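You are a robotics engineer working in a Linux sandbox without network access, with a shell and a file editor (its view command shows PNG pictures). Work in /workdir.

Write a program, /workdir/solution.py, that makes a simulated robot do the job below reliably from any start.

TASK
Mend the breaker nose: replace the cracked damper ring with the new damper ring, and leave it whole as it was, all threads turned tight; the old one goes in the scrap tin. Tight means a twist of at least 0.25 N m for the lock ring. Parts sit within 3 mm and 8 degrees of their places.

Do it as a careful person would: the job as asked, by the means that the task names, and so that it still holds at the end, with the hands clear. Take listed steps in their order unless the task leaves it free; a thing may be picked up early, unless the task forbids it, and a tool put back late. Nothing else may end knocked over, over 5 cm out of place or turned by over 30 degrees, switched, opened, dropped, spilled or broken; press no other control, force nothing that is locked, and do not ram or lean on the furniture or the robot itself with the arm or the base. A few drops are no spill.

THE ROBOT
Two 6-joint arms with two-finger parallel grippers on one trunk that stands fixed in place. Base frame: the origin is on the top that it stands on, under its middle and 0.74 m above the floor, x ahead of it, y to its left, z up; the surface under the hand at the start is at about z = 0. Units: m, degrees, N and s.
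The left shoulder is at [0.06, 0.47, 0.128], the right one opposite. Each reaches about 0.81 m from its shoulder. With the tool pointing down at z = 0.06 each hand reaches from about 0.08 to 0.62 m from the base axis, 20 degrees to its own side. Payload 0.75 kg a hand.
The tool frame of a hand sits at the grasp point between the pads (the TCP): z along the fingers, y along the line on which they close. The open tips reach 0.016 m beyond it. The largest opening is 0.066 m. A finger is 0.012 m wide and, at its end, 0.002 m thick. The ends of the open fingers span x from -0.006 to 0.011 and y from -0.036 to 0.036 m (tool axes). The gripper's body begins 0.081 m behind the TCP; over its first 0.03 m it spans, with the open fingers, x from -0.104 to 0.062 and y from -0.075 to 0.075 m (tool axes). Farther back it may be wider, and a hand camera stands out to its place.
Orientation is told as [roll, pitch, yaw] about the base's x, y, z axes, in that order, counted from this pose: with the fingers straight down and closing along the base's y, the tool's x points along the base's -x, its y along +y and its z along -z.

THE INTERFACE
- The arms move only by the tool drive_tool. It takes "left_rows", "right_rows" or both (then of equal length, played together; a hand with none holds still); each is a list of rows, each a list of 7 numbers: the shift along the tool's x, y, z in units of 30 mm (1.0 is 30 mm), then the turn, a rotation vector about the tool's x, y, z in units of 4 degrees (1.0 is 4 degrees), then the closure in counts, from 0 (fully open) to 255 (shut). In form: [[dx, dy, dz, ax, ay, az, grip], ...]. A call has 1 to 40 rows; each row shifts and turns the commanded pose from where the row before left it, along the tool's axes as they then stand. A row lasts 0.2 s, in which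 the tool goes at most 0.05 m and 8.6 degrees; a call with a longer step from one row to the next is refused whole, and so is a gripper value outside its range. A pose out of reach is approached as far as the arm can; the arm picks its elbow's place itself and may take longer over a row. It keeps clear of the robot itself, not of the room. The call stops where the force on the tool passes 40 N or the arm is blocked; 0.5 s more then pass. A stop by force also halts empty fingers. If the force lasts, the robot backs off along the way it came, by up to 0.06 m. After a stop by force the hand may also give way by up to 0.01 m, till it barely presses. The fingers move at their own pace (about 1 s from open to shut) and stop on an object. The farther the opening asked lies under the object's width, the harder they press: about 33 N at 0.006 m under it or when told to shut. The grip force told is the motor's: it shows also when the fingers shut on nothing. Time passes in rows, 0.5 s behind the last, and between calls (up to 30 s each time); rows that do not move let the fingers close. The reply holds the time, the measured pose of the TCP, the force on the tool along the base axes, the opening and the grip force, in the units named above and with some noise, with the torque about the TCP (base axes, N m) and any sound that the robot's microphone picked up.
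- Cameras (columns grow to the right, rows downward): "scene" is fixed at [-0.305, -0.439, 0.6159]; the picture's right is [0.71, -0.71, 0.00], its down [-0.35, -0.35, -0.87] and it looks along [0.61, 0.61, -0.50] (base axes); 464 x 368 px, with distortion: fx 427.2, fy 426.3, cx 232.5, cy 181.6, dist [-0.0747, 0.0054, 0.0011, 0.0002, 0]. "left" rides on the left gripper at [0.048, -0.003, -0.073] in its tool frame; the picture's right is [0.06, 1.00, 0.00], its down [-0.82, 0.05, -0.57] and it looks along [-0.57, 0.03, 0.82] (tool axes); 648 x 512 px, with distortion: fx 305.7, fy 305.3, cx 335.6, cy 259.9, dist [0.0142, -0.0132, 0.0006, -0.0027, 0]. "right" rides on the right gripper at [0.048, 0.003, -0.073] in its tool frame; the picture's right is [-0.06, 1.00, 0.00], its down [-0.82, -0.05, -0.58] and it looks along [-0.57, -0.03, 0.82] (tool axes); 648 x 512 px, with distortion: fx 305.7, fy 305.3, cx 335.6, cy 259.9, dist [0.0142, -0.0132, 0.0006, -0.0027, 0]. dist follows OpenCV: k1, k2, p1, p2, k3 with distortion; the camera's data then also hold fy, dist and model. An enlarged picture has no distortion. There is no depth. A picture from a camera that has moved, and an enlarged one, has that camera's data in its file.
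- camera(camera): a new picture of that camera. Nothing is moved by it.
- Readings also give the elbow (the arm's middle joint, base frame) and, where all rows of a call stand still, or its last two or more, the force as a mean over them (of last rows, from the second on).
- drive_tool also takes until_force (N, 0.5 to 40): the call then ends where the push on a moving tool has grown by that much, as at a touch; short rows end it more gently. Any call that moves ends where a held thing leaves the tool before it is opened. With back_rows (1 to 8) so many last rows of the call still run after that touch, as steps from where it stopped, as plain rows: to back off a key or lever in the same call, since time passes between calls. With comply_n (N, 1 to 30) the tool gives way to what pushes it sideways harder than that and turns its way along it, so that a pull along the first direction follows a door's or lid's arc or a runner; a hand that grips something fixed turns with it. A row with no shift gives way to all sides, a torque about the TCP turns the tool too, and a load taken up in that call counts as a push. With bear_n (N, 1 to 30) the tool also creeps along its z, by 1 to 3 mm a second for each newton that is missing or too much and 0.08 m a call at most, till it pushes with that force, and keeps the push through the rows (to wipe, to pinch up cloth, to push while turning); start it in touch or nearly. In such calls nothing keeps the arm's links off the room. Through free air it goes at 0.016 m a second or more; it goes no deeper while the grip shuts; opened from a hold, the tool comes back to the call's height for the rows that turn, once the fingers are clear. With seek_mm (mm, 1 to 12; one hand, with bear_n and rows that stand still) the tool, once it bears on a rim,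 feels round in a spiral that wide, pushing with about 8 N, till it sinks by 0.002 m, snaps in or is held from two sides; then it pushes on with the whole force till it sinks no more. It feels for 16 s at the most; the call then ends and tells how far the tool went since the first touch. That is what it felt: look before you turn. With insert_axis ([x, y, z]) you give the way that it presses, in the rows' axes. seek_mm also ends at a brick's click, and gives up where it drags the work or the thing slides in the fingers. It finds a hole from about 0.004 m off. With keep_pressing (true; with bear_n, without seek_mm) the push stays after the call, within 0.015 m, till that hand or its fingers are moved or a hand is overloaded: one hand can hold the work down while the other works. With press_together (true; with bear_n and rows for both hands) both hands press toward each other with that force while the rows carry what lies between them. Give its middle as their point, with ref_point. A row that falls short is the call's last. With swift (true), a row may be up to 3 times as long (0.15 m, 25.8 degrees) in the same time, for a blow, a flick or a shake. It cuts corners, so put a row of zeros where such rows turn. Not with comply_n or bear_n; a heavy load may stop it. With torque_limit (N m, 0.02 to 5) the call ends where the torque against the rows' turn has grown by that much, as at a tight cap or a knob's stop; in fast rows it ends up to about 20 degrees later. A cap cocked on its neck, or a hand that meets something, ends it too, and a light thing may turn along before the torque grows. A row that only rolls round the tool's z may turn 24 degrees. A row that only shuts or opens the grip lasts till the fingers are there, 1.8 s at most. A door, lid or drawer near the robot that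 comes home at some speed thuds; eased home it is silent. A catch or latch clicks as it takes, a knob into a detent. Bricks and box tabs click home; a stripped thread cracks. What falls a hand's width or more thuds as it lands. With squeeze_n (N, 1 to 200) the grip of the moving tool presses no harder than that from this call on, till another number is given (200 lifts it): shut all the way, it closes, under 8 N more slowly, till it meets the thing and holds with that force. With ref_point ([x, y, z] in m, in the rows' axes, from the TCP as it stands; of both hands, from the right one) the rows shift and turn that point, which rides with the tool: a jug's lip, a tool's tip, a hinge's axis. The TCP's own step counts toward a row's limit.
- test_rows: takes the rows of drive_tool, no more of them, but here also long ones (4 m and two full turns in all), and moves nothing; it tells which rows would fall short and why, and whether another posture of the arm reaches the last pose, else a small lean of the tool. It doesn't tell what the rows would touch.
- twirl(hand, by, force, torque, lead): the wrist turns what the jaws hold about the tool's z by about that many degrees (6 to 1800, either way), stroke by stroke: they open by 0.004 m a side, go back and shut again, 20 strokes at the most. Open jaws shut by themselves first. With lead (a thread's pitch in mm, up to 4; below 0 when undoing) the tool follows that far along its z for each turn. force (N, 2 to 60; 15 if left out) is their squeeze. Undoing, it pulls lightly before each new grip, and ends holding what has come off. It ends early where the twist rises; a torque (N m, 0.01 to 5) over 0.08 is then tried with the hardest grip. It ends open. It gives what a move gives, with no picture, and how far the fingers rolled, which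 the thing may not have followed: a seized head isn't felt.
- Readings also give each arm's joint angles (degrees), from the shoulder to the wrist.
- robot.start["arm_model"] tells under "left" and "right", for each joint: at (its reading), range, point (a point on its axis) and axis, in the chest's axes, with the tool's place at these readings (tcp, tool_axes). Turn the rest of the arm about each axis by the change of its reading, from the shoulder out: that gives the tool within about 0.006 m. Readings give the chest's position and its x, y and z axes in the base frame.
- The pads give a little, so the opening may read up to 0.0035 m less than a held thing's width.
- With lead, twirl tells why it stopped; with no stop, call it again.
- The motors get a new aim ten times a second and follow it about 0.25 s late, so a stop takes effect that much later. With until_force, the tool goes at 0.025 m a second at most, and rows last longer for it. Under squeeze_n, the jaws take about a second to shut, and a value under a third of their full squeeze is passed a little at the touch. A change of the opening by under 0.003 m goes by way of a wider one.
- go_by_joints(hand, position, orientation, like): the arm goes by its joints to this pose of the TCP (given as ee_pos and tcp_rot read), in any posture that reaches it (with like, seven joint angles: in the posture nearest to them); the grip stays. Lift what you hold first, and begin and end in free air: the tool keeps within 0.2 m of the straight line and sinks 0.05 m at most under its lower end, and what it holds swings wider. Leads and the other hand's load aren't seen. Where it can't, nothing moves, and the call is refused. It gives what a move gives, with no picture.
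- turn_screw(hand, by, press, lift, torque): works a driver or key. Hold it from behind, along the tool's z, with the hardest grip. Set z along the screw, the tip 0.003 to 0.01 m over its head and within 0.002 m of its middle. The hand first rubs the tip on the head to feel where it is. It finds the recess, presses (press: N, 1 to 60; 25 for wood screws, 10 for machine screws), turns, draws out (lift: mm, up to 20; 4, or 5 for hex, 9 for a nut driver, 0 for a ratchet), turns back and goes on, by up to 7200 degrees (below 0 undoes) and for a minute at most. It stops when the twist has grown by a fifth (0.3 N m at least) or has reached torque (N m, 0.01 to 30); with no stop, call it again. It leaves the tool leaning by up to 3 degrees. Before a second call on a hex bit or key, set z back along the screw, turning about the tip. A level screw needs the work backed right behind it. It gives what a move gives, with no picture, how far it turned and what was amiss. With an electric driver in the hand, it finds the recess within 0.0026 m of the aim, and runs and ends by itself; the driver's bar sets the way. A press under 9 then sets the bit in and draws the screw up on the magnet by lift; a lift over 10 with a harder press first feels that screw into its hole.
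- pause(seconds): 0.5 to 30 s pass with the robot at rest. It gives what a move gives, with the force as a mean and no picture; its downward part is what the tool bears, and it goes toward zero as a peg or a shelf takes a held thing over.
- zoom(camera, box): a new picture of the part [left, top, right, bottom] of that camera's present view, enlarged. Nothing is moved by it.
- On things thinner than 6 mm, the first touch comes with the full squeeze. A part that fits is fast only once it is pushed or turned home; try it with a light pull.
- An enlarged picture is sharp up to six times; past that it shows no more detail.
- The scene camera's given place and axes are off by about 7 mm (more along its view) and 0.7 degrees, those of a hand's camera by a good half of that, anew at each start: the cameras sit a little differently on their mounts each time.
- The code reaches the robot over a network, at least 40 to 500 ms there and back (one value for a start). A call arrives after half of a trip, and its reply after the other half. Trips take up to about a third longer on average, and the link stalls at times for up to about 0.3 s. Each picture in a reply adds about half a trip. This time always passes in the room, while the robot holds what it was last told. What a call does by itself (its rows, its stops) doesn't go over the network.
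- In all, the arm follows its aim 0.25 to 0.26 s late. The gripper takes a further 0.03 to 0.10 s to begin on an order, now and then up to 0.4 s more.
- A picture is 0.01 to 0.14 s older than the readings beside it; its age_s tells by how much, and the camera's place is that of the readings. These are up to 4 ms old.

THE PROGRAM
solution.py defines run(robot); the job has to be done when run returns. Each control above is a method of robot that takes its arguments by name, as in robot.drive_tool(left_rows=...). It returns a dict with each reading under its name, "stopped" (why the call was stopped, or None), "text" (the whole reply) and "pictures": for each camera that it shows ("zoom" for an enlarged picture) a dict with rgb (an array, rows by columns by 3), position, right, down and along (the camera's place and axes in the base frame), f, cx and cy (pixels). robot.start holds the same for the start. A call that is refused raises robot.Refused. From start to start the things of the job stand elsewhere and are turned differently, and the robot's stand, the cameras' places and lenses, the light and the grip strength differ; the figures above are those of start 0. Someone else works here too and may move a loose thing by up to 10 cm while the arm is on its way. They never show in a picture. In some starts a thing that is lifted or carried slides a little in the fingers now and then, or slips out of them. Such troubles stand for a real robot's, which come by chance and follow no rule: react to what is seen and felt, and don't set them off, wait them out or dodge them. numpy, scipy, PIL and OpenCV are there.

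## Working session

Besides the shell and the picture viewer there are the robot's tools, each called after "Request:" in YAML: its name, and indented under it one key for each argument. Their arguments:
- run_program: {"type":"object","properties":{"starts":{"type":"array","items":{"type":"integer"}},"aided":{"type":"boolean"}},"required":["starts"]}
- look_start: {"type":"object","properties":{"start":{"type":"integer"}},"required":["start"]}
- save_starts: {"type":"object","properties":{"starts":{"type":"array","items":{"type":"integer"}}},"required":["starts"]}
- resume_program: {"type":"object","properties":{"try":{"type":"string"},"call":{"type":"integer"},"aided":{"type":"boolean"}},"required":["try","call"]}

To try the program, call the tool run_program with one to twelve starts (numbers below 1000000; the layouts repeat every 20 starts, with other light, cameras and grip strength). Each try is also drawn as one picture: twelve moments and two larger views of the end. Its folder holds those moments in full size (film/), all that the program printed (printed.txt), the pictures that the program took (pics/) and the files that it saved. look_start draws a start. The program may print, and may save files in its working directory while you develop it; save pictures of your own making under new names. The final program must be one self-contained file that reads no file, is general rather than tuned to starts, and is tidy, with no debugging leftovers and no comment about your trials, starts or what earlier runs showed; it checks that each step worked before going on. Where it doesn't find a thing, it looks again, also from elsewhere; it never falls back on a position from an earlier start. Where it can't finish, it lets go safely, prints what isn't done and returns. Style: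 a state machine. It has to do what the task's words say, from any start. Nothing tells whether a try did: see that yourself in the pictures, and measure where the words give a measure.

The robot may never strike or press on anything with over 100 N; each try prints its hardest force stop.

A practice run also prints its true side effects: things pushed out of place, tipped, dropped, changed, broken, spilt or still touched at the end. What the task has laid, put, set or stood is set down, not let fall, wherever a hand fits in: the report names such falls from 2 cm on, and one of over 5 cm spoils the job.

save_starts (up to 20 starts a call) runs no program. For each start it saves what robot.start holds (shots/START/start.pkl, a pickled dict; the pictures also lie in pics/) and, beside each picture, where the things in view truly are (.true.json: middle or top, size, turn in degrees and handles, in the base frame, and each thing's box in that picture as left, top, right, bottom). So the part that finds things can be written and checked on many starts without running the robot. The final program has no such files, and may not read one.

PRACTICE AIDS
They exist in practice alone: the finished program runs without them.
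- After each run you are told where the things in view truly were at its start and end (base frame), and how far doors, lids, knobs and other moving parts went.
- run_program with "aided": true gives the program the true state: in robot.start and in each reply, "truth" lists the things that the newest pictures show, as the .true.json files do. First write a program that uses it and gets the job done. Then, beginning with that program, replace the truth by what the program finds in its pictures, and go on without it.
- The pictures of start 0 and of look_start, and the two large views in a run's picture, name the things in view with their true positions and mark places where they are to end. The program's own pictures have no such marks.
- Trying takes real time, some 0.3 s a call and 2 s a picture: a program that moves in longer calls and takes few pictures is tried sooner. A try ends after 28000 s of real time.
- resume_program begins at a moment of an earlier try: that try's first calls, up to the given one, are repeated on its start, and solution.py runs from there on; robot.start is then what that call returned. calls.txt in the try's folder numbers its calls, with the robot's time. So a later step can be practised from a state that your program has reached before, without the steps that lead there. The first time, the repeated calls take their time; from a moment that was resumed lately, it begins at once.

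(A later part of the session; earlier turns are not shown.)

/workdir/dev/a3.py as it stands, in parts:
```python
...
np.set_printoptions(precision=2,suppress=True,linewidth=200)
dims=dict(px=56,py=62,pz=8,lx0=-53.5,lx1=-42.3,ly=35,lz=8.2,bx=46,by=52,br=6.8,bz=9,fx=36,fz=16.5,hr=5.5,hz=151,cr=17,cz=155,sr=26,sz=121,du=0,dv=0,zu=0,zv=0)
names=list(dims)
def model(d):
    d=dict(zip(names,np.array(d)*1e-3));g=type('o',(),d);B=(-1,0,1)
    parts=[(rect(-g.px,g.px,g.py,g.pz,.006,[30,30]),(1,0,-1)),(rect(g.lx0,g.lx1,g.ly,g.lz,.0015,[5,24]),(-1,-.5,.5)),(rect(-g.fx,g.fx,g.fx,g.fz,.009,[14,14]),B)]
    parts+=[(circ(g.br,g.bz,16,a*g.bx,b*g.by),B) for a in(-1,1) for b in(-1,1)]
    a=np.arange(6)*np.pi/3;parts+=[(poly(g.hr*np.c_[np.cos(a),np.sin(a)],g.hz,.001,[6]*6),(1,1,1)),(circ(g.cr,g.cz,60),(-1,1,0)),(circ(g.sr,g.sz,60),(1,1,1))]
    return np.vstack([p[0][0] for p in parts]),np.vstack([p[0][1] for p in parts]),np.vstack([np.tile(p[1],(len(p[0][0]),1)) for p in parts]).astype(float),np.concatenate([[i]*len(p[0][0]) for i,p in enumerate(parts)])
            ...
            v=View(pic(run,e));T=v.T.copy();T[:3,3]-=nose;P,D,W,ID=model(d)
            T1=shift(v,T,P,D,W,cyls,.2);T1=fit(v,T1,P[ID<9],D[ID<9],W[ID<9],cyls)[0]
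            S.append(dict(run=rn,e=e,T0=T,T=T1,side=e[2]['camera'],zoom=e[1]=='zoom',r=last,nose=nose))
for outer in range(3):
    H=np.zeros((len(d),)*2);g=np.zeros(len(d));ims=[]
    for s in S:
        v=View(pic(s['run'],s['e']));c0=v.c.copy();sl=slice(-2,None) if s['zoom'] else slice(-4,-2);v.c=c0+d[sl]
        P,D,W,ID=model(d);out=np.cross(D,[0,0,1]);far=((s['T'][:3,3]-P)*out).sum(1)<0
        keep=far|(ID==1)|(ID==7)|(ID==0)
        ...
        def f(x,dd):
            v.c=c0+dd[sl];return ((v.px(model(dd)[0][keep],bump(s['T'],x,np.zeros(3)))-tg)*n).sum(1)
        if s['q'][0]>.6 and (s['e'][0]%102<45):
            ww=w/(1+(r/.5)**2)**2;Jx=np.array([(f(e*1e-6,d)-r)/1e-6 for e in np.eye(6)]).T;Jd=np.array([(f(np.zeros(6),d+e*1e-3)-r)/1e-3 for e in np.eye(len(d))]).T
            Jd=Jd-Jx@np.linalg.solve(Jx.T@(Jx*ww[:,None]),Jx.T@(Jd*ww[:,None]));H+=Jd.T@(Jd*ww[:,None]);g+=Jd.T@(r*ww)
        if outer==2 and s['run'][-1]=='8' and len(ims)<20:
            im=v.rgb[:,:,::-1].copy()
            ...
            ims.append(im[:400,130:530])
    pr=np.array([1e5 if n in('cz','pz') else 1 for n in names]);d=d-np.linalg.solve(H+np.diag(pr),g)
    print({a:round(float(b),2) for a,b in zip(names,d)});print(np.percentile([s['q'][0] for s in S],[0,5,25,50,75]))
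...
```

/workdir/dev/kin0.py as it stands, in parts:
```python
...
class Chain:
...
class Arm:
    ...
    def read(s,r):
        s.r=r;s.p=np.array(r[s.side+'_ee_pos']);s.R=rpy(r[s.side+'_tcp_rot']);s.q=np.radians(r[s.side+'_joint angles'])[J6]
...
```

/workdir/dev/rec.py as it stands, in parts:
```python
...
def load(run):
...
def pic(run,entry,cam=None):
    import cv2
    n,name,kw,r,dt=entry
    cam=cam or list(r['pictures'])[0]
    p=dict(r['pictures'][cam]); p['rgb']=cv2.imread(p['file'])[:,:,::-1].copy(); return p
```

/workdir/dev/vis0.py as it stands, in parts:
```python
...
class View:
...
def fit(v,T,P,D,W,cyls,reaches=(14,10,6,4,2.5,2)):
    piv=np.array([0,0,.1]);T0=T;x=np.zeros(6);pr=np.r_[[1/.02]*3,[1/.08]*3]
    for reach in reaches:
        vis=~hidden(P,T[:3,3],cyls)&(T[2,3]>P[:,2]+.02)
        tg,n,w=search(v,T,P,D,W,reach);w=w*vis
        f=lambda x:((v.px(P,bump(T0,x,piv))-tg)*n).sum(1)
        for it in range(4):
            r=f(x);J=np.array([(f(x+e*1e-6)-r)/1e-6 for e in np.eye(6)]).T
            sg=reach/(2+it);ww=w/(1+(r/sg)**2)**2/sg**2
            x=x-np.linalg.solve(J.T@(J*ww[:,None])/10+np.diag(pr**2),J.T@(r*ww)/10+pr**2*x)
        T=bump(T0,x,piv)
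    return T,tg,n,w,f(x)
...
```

View /workdir/v/a.png

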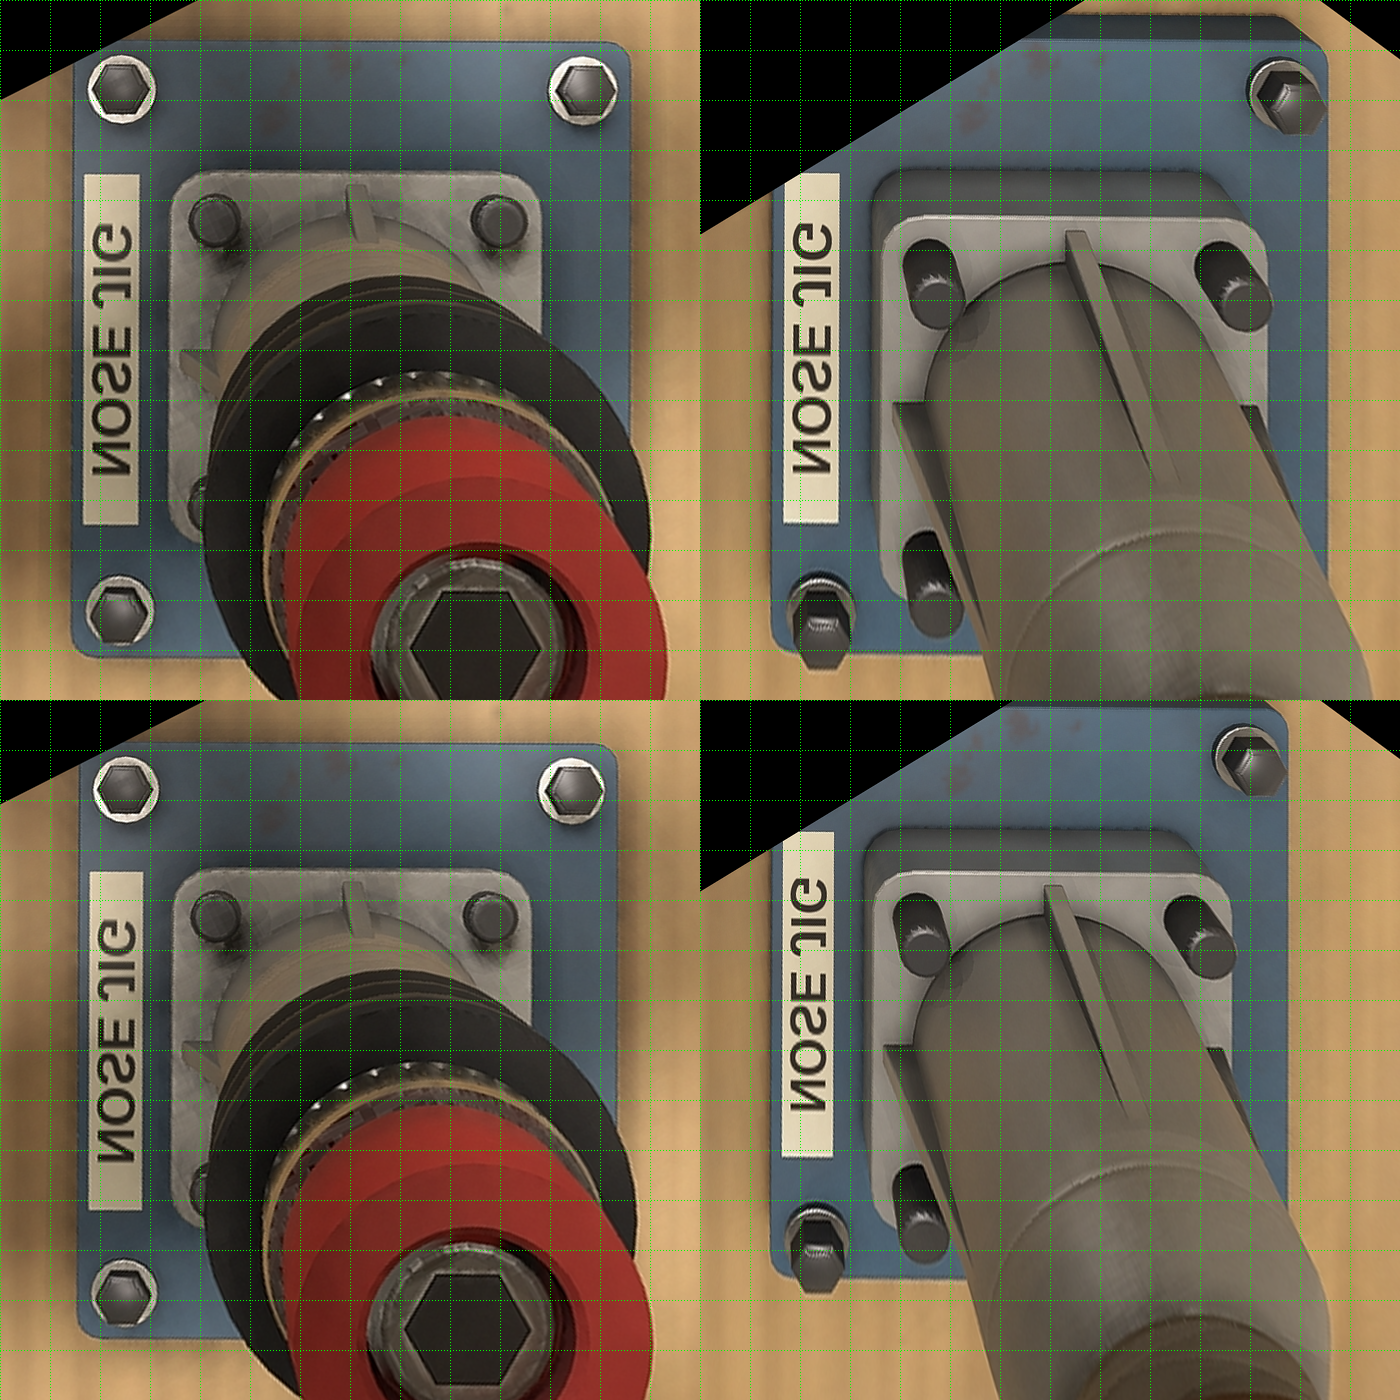

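```bash
cd /workdir; sed -i "s/if s\['q'\]\[0\]>.6 and/if s['q'][0]>.6 and s['q'][1]>80 and/" dev/a3.py; time python3 dev/a3.py
```

```text
{'px': 56.07, 'py': 62.01, 'pz': 8.0, 'lx0': -53.56, 'lx1': -42.37, 'ly': 35.08, 'lz': 8.35, 'bx': 46.04, 'by': 52.01, 'br': 6.83, 'bz': 9.17, 'fx': 35.98, 'fz': 16.88, 'hr': 5.58, 'hz': 151.28, 'cr': 16.88, 'cz': 155.0, 'sr': 25.86, 'sz': 121.04, 'du': -0.09, 'dv': -0.21, 'zu': 0.29, 'zv': -1.46}
[0.42 0.64 0.75 0.8  0.82]
{'px': 56.09, 'py': 61.99, 'pz': 8.0, 'lx0': -53.57, 'lx1': -42.38, 'ly': 35.11, 'lz': 8.44, 'bx': 46.04, 'by': 51.99, 'br': 6.84, 'bz': 9.29, 'fx': 35.95, 'fz': 17.2, 'hr': 5.68, 'hz': 151.56, 'cr': 16.74, 'cz': 155.0, 'sr': 25.73, 'sz': 120.97, 'du': -0.1, 'dv': -0.25, 'zu': 0.38, 'zv': -2.53}
[0.26 0.66 0.78 0.82 0.86]
{'px': 56.03, 'py': 61.9, 'pz': 8.0, 'lx0': -53.51, 'lx1': -42.34, 'ly': 35.08, 'lz': 8.48, 'bx': 45.99, 'by': 51.92, 'br': 6.84, 'bz': 9.39, 'fx': 35.89, 'fz': 17.43, 'hr': 5.78, 'hz': 151.82, 'cr': 16.56, 'cz': 155.0, 'sr': 25.6, 'sz': 120.79, 'du': -0.09, 'dv': -0.26, 'zu': 0.37, 'zv': -3.38}
[0.43 0.68 0.8  0.88 0.9 ]
real	1m6.234s
user	1m4.631s
sys	0m1.736s
```

View /workdir/v/a.png

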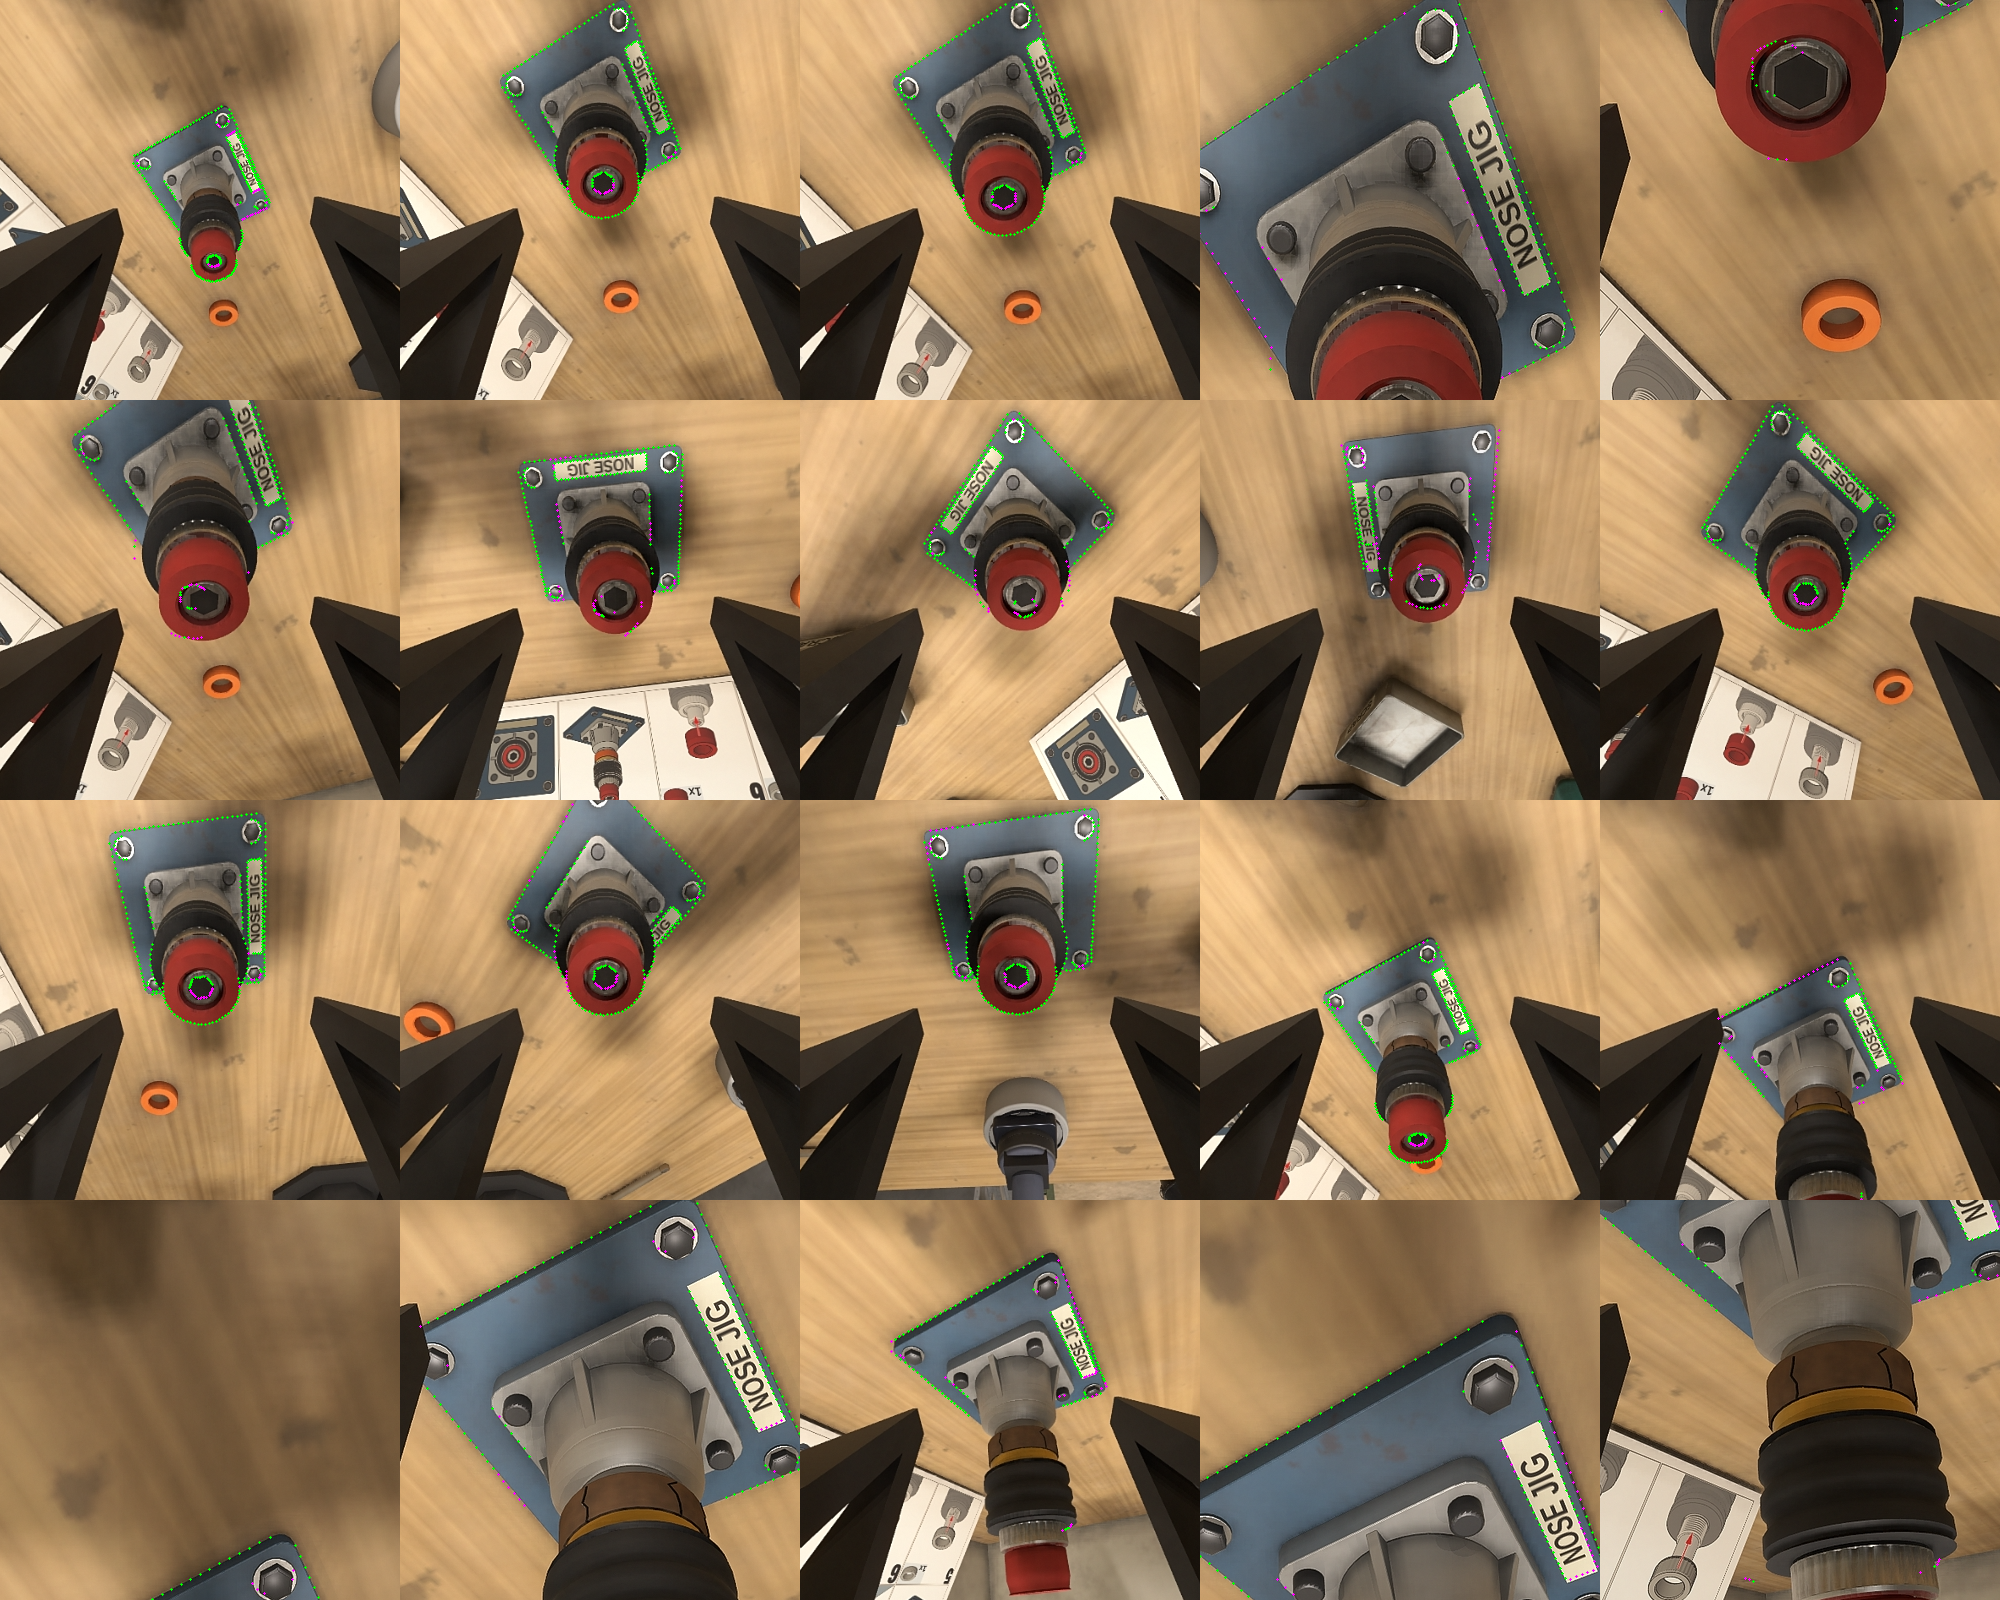

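```bash
cd /workdir; python3 - <<'E'
s=open('dev/a3.py').read()
s=s.replace("T1=fit(v,T1,P[ID<9],D[ID<9],W[ID<9],cyls)[0]","""k=ID<2
            for rr in ((14,10,10),(7,5,3)):
                P=model(d,T1)[0];T1=fit(v,T1,P[k],D[k],W[k],cyls,rr)[0]
            far=((T1[:3,3]-P)*np.cross(D,[0,0,1])).sum(1)<0;k=(ID<2)|far&(ID==8);T1=fit(v,T1,P[k],D[k],W[k],cyls,(7,5,3))[0]""")
s=s.replace("def model(d):","""def model(d,T=None):
    P,D,W,ID=model0(d)
    if T is not None: P[(ID==0)&(((T[:3,3]-P)*np.cross(D,[0,0,1])).sum(1)>0),2]=0
    return P,D,W,ID
def model0(d):""").replace("P,D,W,ID=model(d);out","P,D,W,ID=model(d,s['T']);out").replace("model(dd)","model(dd,s['T'])").replace("('cz','pz')","('cz','py')").replace("hr=5.5,hz=151","hr=5.8,hz=152.5").replace("range(3):\n    H","range(4):\n    H").replace("outer==2","outer==3").replace("(r/.5)","(r/(1.5/(1+outer)))")
open('dev/a3.py','w').write(s)
s=open('dev/vis0.py').read()
s=s.replace("/10+","+")
open('dev/vis0.py','w').write(s)
E
time python3 dev/a3.py
```

```text
{'px': 56.11, 'py': 62.0, 'pz': 7.39, 'lx0': -53.57, 'lx1': -42.36, 'ly': 35.08, 'lz': 7.85, 'bx': 46.03, 'by': 51.98, 'br': 6.86, 'bz': 8.66, 'fx': 35.93, 'fz': 16.89, 'hr': 5.91, 'hz': 152.42, 'cr': 16.57, 'cz': 155.0, 'sr': 25.66, 'sz': 120.3, 'du': -0.06, 'dv': -0.49, 'zu': 0.26, 'zv': -2.1}
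[0.44 0.69 0.79 0.82 0.85]
{'px': 56.14, 'py': 62.0, 'pz': 7.29, 'lx0': -53.58, 'lx1': -42.36, 'ly': 35.08, 'lz': 7.88, 'bx': 46.03, 'by': 52.0, 'br': 6.87, 'bz': 8.74, 'fx': 35.89, 'fz': 17.39, 'hr': 5.93, 'hz': 152.25, 'cr': 16.45, 'cz': 155.0, 'sr': 25.61, 'sz': 120.25, 'du': -0.16, 'dv': -0.48, 'zu': 0.47, 'zv': -2.3}
[0.   0.74 0.91 0.95 0.97]
{'px': 56.14, 'py': 62.0, 'pz': 7.23, 'lx0': -53.57, 'lx1': -42.36, 'ly': 35.08, 'lz': 7.88, 'bx': 46.02, 'by': 52.0, 'br': 6.87, 'bz': 8.83, 'fx': 35.87, 'fz': 17.56, 'hr': 5.94, 'hz': 152.18, 'cr': 16.4, 'cz': 155.0, 'sr': 25.61, 'sz': 120.25, 'du': -0.19, 'dv': -0.36, 'zu': 0.6, 'zv': -2.37}
[0.27 0.78 0.93 0.97 0.98]
{'px': 56.14, 'py': 62.0, 'pz': 7.22, 'lx0': -53.56, 'lx1': -42.37, 'ly': 35.08, 'lz': 7.89, 'bx': 46.01, 'by': 52.01, 'br': 6.87, 'bz': 8.9, 'fx': 35.86, 'fz': 17.62, 'hr': 5.94, 'hz': 152.14, 'cr': 16.38, 'cz': 155.0, 'sr': 25.61, 'sz': 120.25, 'du': -0.23, 'dv': -0.29, 'zu': 0.69, 'zv': -2.44}
[0.27 0.76 0.94 0.96 0.98]
real	1m30.957s
user	1m29.071s
sys	0m2.003s
```

View /workdir/v/a.png

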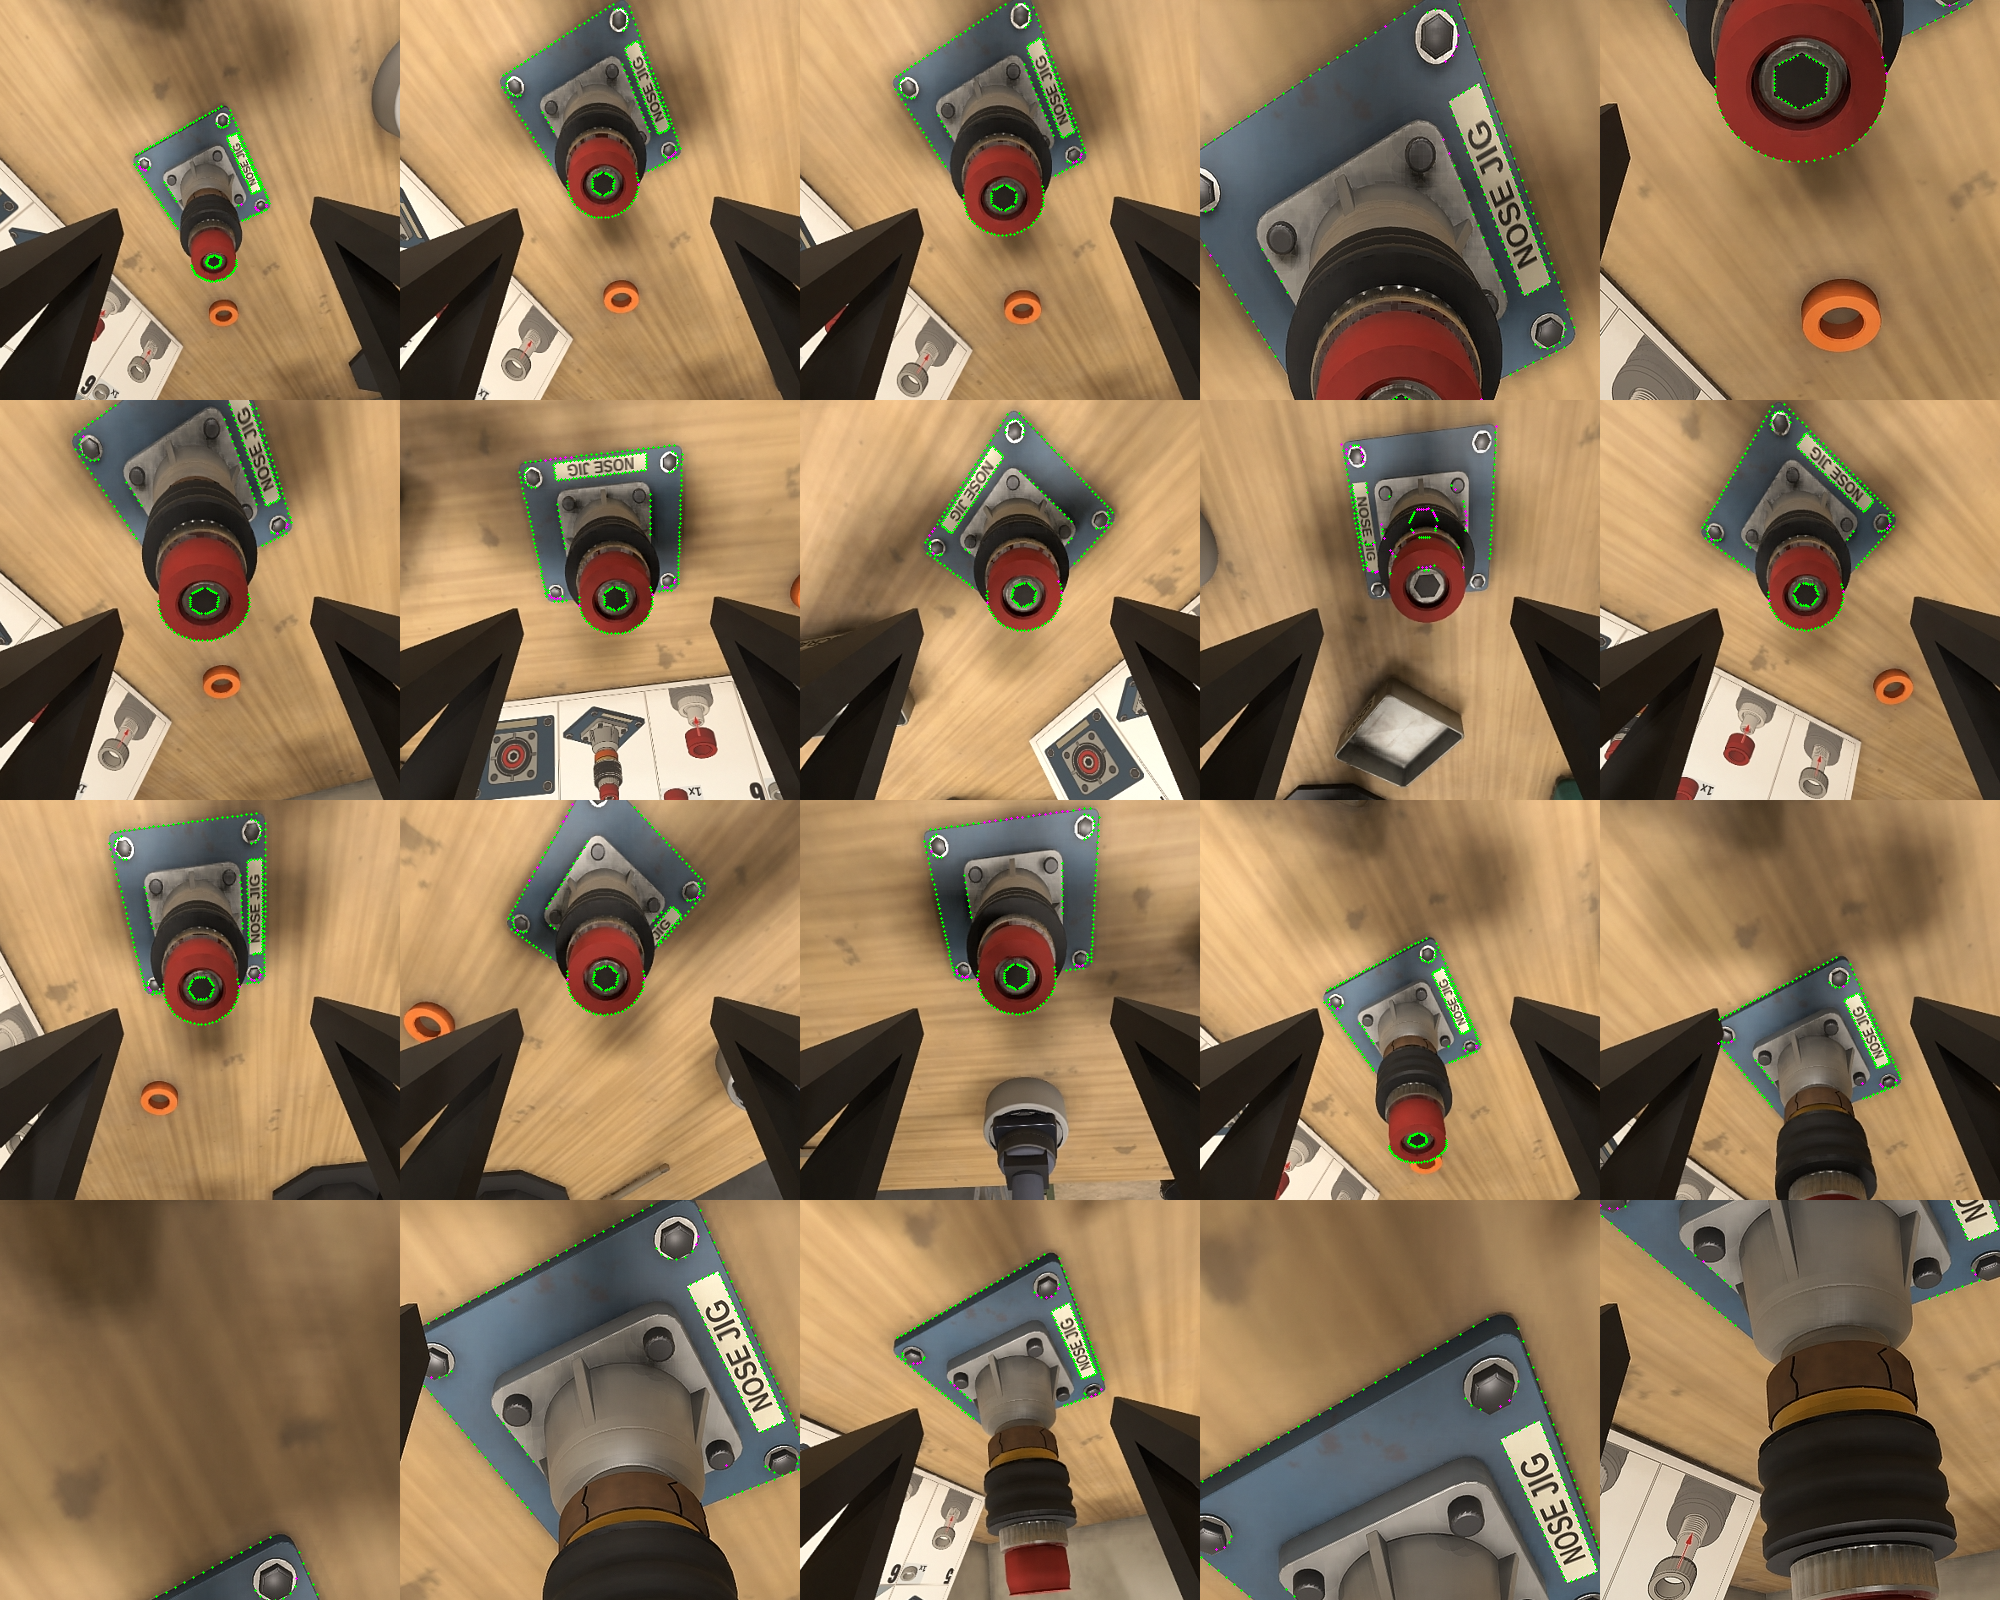

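```bash
cd /workdir; cat > dev/a4.py <<'E'
import sys; sys.path.insert(0,'/workdir/dev')
from rec import *; from kin0 import *; from vis0 import *
import pickle
from scipy.optimize import least_squares
np.set_printoptions(precision=2,suppress=True,linewidth=200)
S=pickle.load(open('dev/S.pkl','rb'))
# zoom vs full
for a,b in zip(S,S[1:]):
    if b['zoom'] and not a['zoom'] and a['e'][0]%102<10:
        va=View(pic(a['run'],a['e']));vb=View(pic(b['run'],b['e']))
        g=np.mgrid[:512,:648];X=np.stack([(g[1]-vb.c[0])/vb.f[0],(g[0]-vb.c[1])/vb.f[1],1+0*g[0]],-1);m=va.px(X,np.eye(4)).astype('f4')
        w=cv2.remap(va.img,m[...,0],m[...,1],cv2.INTER_CUBIC,borderMode=cv2.BORDER_REPLICATE)
        M=cv2.findTransformECC(w[10:,:,1].copy(),vb.img[10:,:,1].copy(),np.eye(2,3,dtype='f4'),cv2.MOTION_AFFINE)[1]
        print(va.f,vb.f,(M[:,:2]-np.eye(2)).ravel()*1e3,M@[324,256,1]-[324,256])
for rn in sorted({s['run'] for s in S})[::-1]:
  st=load(rn)[1][0][3]
  for side in('right','left'):
    ch=Chain(st,side);ss=[s for s in S if s['run']==rn and s['side']==side and not s['zoom'] and s['q'][0]>.85]
    p=st['pictures'][side];X=np.linalg.inv(T4(ch.R0,ch.p0))@T4(np.array([p['right'],p['down'],p['along']]).T,p['position'])
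    for s in ss:
        Tr=s['T0'].copy();Tr[:3,3]+=s['nose'];Tt=s['T'].copy();Tt[:3,3]+=s['nose'];s['Tt']=Tt
        A=Tr@np.linalg.inv(X);B=Tt@np.linalg.inv(X);q=np.radians(s['r'][side+'_joint angles'])[J6]
        s['qr']=ch.ik(A[:3,3],A[:3,:3],q);s['qt']=ch.ik(B[:3,3],B[:3,:3],q);s['d']=np.r_[(B-A)[:3,3]*1e3,np.degrees(lg(B[:3,:3]@A[:3,:3].T))];s['A']=A
    def res(x):
        o=[]
        for s in ss:
            p,R,J=ch.fk(s['qr']+x[:6]);T=T4(R,p);B=s['Tt']@np.linalg.inv(X@T4(rv(x[9:12]),x[6:9]))
            o.append(np.r_[(B-T)[:3,3]*1e3,np.degrees(lg(B[:3,:3]@R.T))*3])
        return np.array(o).ravel()
    r=least_squares(lambda x:np.r_[res(x),x[:6]*10,x[6:9]*200,x[9:]*100],np.zeros(12),loss='soft_l1',x_scale=1e-3);e=res(r.x).reshape(-1,6)/[1,1,1,3,3,3]
    print(rn,side,'X',X[:3,3]*1e3,'dq',np.degrees(r.x[:6]),'mount',r.x[6:9]*1e3,np.degrees(r.x[9:]),'rms',e.std(0))
    if rn[-1]=='8' and side=='right' or rn[-1]=='0' and side=='left':
        for s,ee in zip(ss,e): print(s['e'][0],np.degrees(s['qr']).round(1),'d',s['d'].round(1),'res',ee)
E
python3 dev/a4.py
```

```text
[305.7 305.3] [650.8 650.8] [ 0.42  0.25  0.13 -0.3 ] [0.36 0.42]
[305.7 305.3] [650.8 650.8] [-0.28  0.4   0.5  -0.51] [0.43 0.55]
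[305.7 305.3] [650.8 650.8] [-2.11  0.39 -0.41 -0.82] [ 0.54 -0.54]
[305.7 305.3] [650.8 650.8] [-0.3   0.43  0.02 -1.1 ] [0.34 0.29]
[305.7 305.3] [650.8 650.8] [-0.52 -0.3  -0.2  -0.75] [0.46 0.19]
[305.7 305.3] [650.8 650.8] [ 0.62  0.24  0.01 -0.87] [0.57 0.66]
[305.7 305.3] [650.8 650.8] [ 0.32  0.29  0.08 -0.21] [0.31 0.32]
[305.7 305.3] [650.8 650.8] [-0.32  0.28 -0.06 -0.55] [0.38 0.44]
runs/004_start8 right X [ 48.29   2.82 -72.38] dq [-0.84 -0.87  0.78  2.74 -0.73  2.06] mount [-3.31 -0.42 -5.4 ] [ 0.   -0.01  0.05] rms [0.21 0.32 0.63 0.07 0.03 0.03]
3 [69.1 10.4 71.5 -0.2 97.5  0.3] d [-2.  -4.2  7.2  1.7  2.3 -2.6] res [ 0.33  0.7   0.87 -0.08 -0.    0.02]
5 [69.3 28.4 52.5 -0.2 99.3  0.3] d [-0.7 -4.7  7.2  1.7  2.3 -2.5] res [ 0.13 -0.08 -0.39  0.   -0.01 -0.02]
7 [69.3 28.4 56.2 -0.2 95.7  0.3] d [-1.  -4.9  7.4  1.7  2.3 -2.7] res [-0.14 -0.32 -0.25  0.03 -0.   -0.01]
11 [69.3 21.7 70.2 -0.3 80.2  0.1] d [-1.3 -5.3  7.2  1.8  2.6 -3. ] res [-0.18  0.01  0.17 -0.03  0.03  0.03]
13 [69.5 27.5 55.7 -0.7 96.6 68.8] d [-6.1 -3.1  7.4  1.8  2.3 -2.7] res [ 0.03 -0.04 -0.32  0.06  0.05 -0.02]
15 [ 69.4  27.7  55.6  -0.4  96.7 113.9] d [-7.1  0.3  7.5  1.8  2.3 -2.7] res [ 0.   -0.24 -0.43  0.07  0.07 -0.08]
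19 [69.3 28.2 54.8 -0.3 97.2 24.4] d [-3.  -5.   7.3  1.7  2.3 -2.6] res [-0.07 -0.2  -0.38 -0.    0.03 -0.01]
21 [ 69.4  28.3  54.7  -0.3  97.4 -20.6] d [ 0.6 -3.9  7.5  1.8  2.3 -2.6] res [-0.09 -0.12 -0.02  0.09 -0.02  0.03]
23 [ 69.5  28.3  54.6  -0.4  97.4 -65.4] d [ 2.3 -0.8  7.3  1.8  2.2 -2.7] res [-0.14 -0.19 -0.25  0.07 -0.06 -0.08]
25 [  69.5   28.2   55.    -0.5   96.9 -110.5] d [ 1.1  2.8  7.5  1.8  2.2 -2.6] res [-0.36 -0.14 -0.25  0.13 -0.07  0.01]
27 [69.4 10.1 84.1 -0.2 87.4 -0.4] d [-2.  -3.8  7.8  1.6  2.3 -3.2] res [ 0.29  0.8   1.38 -0.13  0.03  0.  ]
29 [69.3 10.4 96.3 -0.2 72.7 -0.2] d [-1.6 -4.1  7.8  1.5  2.2 -3.7] res [ 0.37  0.63  1.4  -0.18  0.02  0.04]
33 [ 69.3  -3.5 121.7  -0.3  33.    0.2] d [ 0.4 -8.3  5.6  2.1  2.9 -3.9] res [-0.38 -0.24  1.45  0.15 -0.04  0.05]
37 [ 69.4  -4.1 129.1  -3.1  11.1   2.7] d [  3.3 -10.5   4.3   2.2   3.2  -3.8] res [-0.45 -0.44  1.12  0.1   0.03  0.08]
41 [69.4  1.2 94.1 -0.3 74.6  0.5] d [-2.2 -4.9  7.1  1.7  2.7 -3.2] res [ 0.34  0.67  1.7  -0.14  0.01 -0.04]
43 [69.4 27.8 55.1 -0.3 97.2  0.1] d [-1.  -4.7  7.3  1.8  2.3 -2.6] res [-0.12 -0.11 -0.31  0.03  0.01 -0.01]
49 [69.4 28.  54.8 -0.3 97.3  0.2] d [-0.9 -4.9  7.4  1.7  2.3 -2.6] res [ 0.   -0.26 -0.14  0.03 -0.   -0.  ]
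53 [69.3 28.1 54.  -0.3 97.9  0.1] d [-0.8 -4.8  7.3  1.7  2.3 -2.6] res [ 0.08 -0.18 -0.29  0.01 -0.02 -0.01]
57 [69.3 28.3 53.2 -0.3 98.6  0.1] d [-1.  -4.8  7.4  1.8  2.3 -2.5] res [-0.14 -0.25 -0.2   0.03 -0.    0.01]
61 [69.3 28.4 54.1 -0.3 97.6  0.1] d [-1.1 -4.8  7.4  1.8  2.3 -2.6] res [-0.22 -0.19 -0.19  0.03 -0.01 -0.02]
65 [69.3 28.4 55.8 -0.3 96.2  0.1] d [-1.  -4.7  7.5  1.7  2.3 -2.7] res [-0.15 -0.12 -0.07  0.03  0.    0.02]
69 [69.4 28.5 54.1 -0.3 97.5  0.2] d [-0.8 -4.8  7.4  1.8  2.3 -2.6] res [ 0.07 -0.21 -0.22  0.04 -0.    0.01]
73 [69.4 28.5 55.1 -0.3 97.2  0.2] d [-0.7 -4.6  7.5  1.7  2.3 -2.6] res [ 0.12 -0.06 -0.11  0.04  0.02  0.01]
77 [69.4 28.3 56.4 -0.3 96.6  0.1] d [-0.9 -4.6  7.6  1.7  2.3 -2.7] res [-0.05 -0.18 -0.07  0.02 -0.    0.01]
81 [69.4 28.4 54.4 -0.3 97.4  0.2] d [-1.  -4.9  7.4  1.7  2.3 -2.6] res [-0.1  -0.33 -0.23  0.03  0.01  0.02]
85 [69.7 28.5 54.3 -0.3 97.5  0.4] d [-0.9 -4.9  7.4  1.8  2.3 -2.6] res [-0.04 -0.33 -0.19  0.05  0.   -0.02]
89 [70.  28.5 54.4 -0.3 97.4  0.6] d [-0.8 -4.7  7.4  1.7  2.3 -2.6] res [ 0.03 -0.16 -0.25  0.02  0.    0.01]
93 [69.4 28.6 54.4 -0.3 97.5  0.3] d [-1.2 -4.7  7.2  1.7  2.3 -2.6] res [-0.36 -0.17 -0.41 -0.    0.    0.02]
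97 [68.8 28.6 54.4 -0.3 97.4 -0.4] d [-0.8 -4.8  7.5  1.8  2.2 -2.6] res [ 0.08 -0.26 -0.08  0.02 -0.02  0.02]
101 [69.3 28.6 54.5 -0.3 97.4 -0.1] d [-0.7 -4.7  7.6  1.8  2.3 -2.6] res [ 0.18 -0.13 -0.06  0.06 -0.    0.  ]
runs/004_start8 left X [ 47.02  -2.48 -72.89] dq [-1.11  0.43 -0.54  2.18  2.35  1.75] mount [-0.71 -2.47  7.17] [-0.01 -0.17 -0.13] rms [0.21 1.58 0.72 0.51 0.04 0.05]
runs/004_start6 right X [ 49.68   3.59 -71.14] dq [-0.58  0.86 -0.66 -0.27  2.35 -1.74] mount [-1.65  9.08 -1.05] [ 0.26 -0.07 -0.05] rms [0.53 0.31 0.37 0.08 0.08 0.05]
runs/004_start6 left X [ 47.17  -3.54 -73.  ] dq [-1.43  0.08 -0.75  2.33  2.46 -5.8 ] mount [ 7.95 -5.99  7.92] [0.49 0.16 0.11] rms [1.26 3.1  0.78 0.5  0.32 0.06]
runs/004_start14 right X [ 46.86   3.02 -72.33] dq [ 0.28  0.44  0.26 -1.53  0.35 -2.41] mount [-1.4   1.08 -0.82] [ 0.42 -0.51 -0.32] rms [0.44 0.25 0.17 0.05 0.05 0.08]
runs/004_start14 left X [ 48.21  -4.09 -72.78] dq [ 0.76  0.69 -1.18 -3.12  0.68 -2.78] mount [ 0.57 -1.61 -5.59] [0.21 0.01 0.03] rms [0.43 2.82 0.46 0.35 0.06 0.06]
runs/004_start0 right X [ 47.87   3.54 -72.13] dq [ 0.65  0.8  -0.66 -2.65  0.75 -1.6 ] mount [-1.66  3.93  1.77] [0.11 0.06 0.04] rms [0.17 0.37 0.47 0.11 0.08 0.04]
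runs/004_start0 left X [ 46.69  -3.45 -73.08] dq [-0.24 -1.25  1.71  2.01 -2.29  0.04] mount [1.27 1.53 3.55] [-0.19 -0.36 -0.25] rms [0.18 0.7  0.41 0.37 0.06 0.06]
107 [62.4 26.1 56.4 -0.2 97.2  0.3] d [-1.4 -6.2 -0.3 -2.9  1.3  0.1] res [-0.04  0.06 -0.35  0.03  0.05  0.01]
109 [62.4 26.1 60.3 -0.2 93.5  0.2] d [-1.6 -6.4  0.1 -2.9  1.2  0.2] res [-0.16 -0.29  0.08  0.02  0.03  0.01]
113 [62.4 20.1 72.8 -0.2 78.9  0.1] d [-1.1 -6.4  1.5 -2.9  1.2  0.3] res [ 0.33 -0.93  0.72  0.07 -0.02 -0.02]
115 [62.6 26.2 58.  -0.2 95.7 62.3] d [-0.4 -2.7 -0.2 -2.9  0.7  0.2] res [-0.12 -0.16  0.01  0.07  0.02  0.05]
117 [ 62.6  26.5  57.8  -0.2  95.5 107.3] d [-2.  -0.3 -0.3 -2.7  0.5  0.2] res [-0.06  0.07 -0.07  0.03  0.05  0.03]
119 [ 62.6  26.7  57.5  -0.2  95.6 152.1] d [-4.7 -0.1 -0.4 -2.3  0.5  0.2] res [ 0.   -0.02 -0.19  0.    0.03  0.11]
121 [62.4 26.3 58.3 -0.1 95.4 17.4] d [-0.7 -5.1  0.1 -3.   1.1  0.1] res [-0.04  0.16  0.17 -0.02 -0.02 -0.03]
127 [  62.3   26.9   57.1   -0.1   96.1 -117.4] d [-7.2 -4.4 -0.2 -2.1  1.2  0.2] res [ 0.06  0.11 -0.25 -0.01  0.03  0.08]
135 [ 62.2  -4.6 123.3  -0.   32.5  -0.3] d [ 0.6  1.4  2.1 -4.7  0.9  0.8] res [ 0.54  3.36  0.03 -1.85 -0.02 -0.21]
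139 [ 62.3  -5.1 130.7  -1.8  10.3   1.5] d [ 1.4  0.2  6.1 -2.6  0.5  1. ] res [-0.05 -0.36  1.78  0.09 -0.25 -0.12]
145 [62.4 26.1 58.3 -0.2 95.5  0.1] d [-1.2 -6.2 -0.1 -2.9  1.2  0.1] res [ 0.18 -0.02 -0.1   0.02  0.03 -0.02]
151 [62.4 26.2 58.  -0.2 95.6  0.1] d [-1.5 -6.1  0.  -3.   1.2  0.1] res [-0.12  0.06  0.02 -0.02  0.01  0.02]
155 [62.3 26.3 57.2 -0.2 96.4  0.1] d [-1.5 -6.2  0.1 -2.9  1.2  0.1] res [-0.16  0.03  0.05  0.02 -0.    0.03]
159 [62.3 26.4 56.5 -0.2 96.9  0.1] d [-1.4 -6.1 -0.2 -2.9  1.2  0.1] res [-0.09  0.15 -0.2   0.02  0.02  0.02]
163 [62.3 26.4 57.8 -0.2 95.9  0.1] d [-1.2 -6.3 -0.1 -3.   1.2  0.1] res [ 0.11 -0.08 -0.05 -0.01  0.01 -0.02]
167 [62.3 26.5 59.1 -0.2 94.7  0.1] d [-1.5 -6.   0.2 -3.   1.2  0.1] res [-0.11  0.1   0.17 -0.05  0.   -0.04]
171 [62.3 26.5 58.2 -0.2 95.5  0.1] d [-1.2 -5.9 -0.1 -2.9  1.2  0.1] res [ 0.11  0.26 -0.08  0.03  0.02  0.  ]
175 [62.3 26.4 59.  -0.2 95.4  0. ] d [-1.4 -6.3 -0.4 -2.9  1.2  0.2] res [-0.03 -0.13 -0.28  0.02  0.03  0.04]
179 [62.3 26.3 60.2 -0.2 94.9  0. ] d [-1.6 -6.2 -0.3 -3.   1.2  0.2] res [-0.16 -0.17 -0.06 -0.01  0.01 -0.03]
183 [62.3 26.3 58.5 -0.2 95.4  0.1] d [-1.3 -6.2  0.2 -2.9  1.2  0.1] res [ 0.03 -0.06  0.18  0.03 -0.    0.01]
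187 [62.1 26.4 58.1 -0.2 95.6 -0.2] d [-1.5 -6.   0.  -3.   1.2  0.1] res [-0.18  0.17 -0.   -0.01  0.01 -0.01]
191 [61.7 26.5 57.9 -0.2 95.7 -0.7] d [-1.4 -6.2 -0.  -2.9  1.2  0.2] res [-0.08  0.06 -0.01  0.04  0.    0.08]
195 [62.2 26.5 57.8 -0.2 95.8 -0.3] d [-1.2 -6.1 -0.3 -2.9  1.2  0.1] res [ 0.13  0.06 -0.32  0.01  0.01 -0.  ]
199 [62.8 26.6 57.8 -0.2 95.8  0.4] d [-1.7 -6.1 -0.1 -3.   1.3  0.1] res [-0.35  0.05 -0.11 -0.02  0.04  0.  ]
203 [62.3 26.6 57.8 -0.1 95.8  0.1] d [-1.2 -6.   0.  -3.   1.2  0.1] res [ 0.19  0.16  0.02 -0.01  0.   -0.01]
```

```bash
cd /workdir; python3 - <<'E'
import cv2,numpy as np,glob
o=[]
for rn,side in(('004_start8','right'),('004_start6','left')):
    ims=np.array([cv2.imread(f) for f in sorted(glob.glob(f'runs/{rn}/pics/*_{side}.png'))[:20]]).mean(0)
    im=(255*(ims/255)**.5).astype('u1')[170:490,74:574];im=cv2.resize(im,None,fx=3,fy=3,interpolation=cv2.INTER_CUBIC);o.append(im)
cv2.imwrite('v/a.png',np.vstack(o))
E
```

```text
(no output)
```

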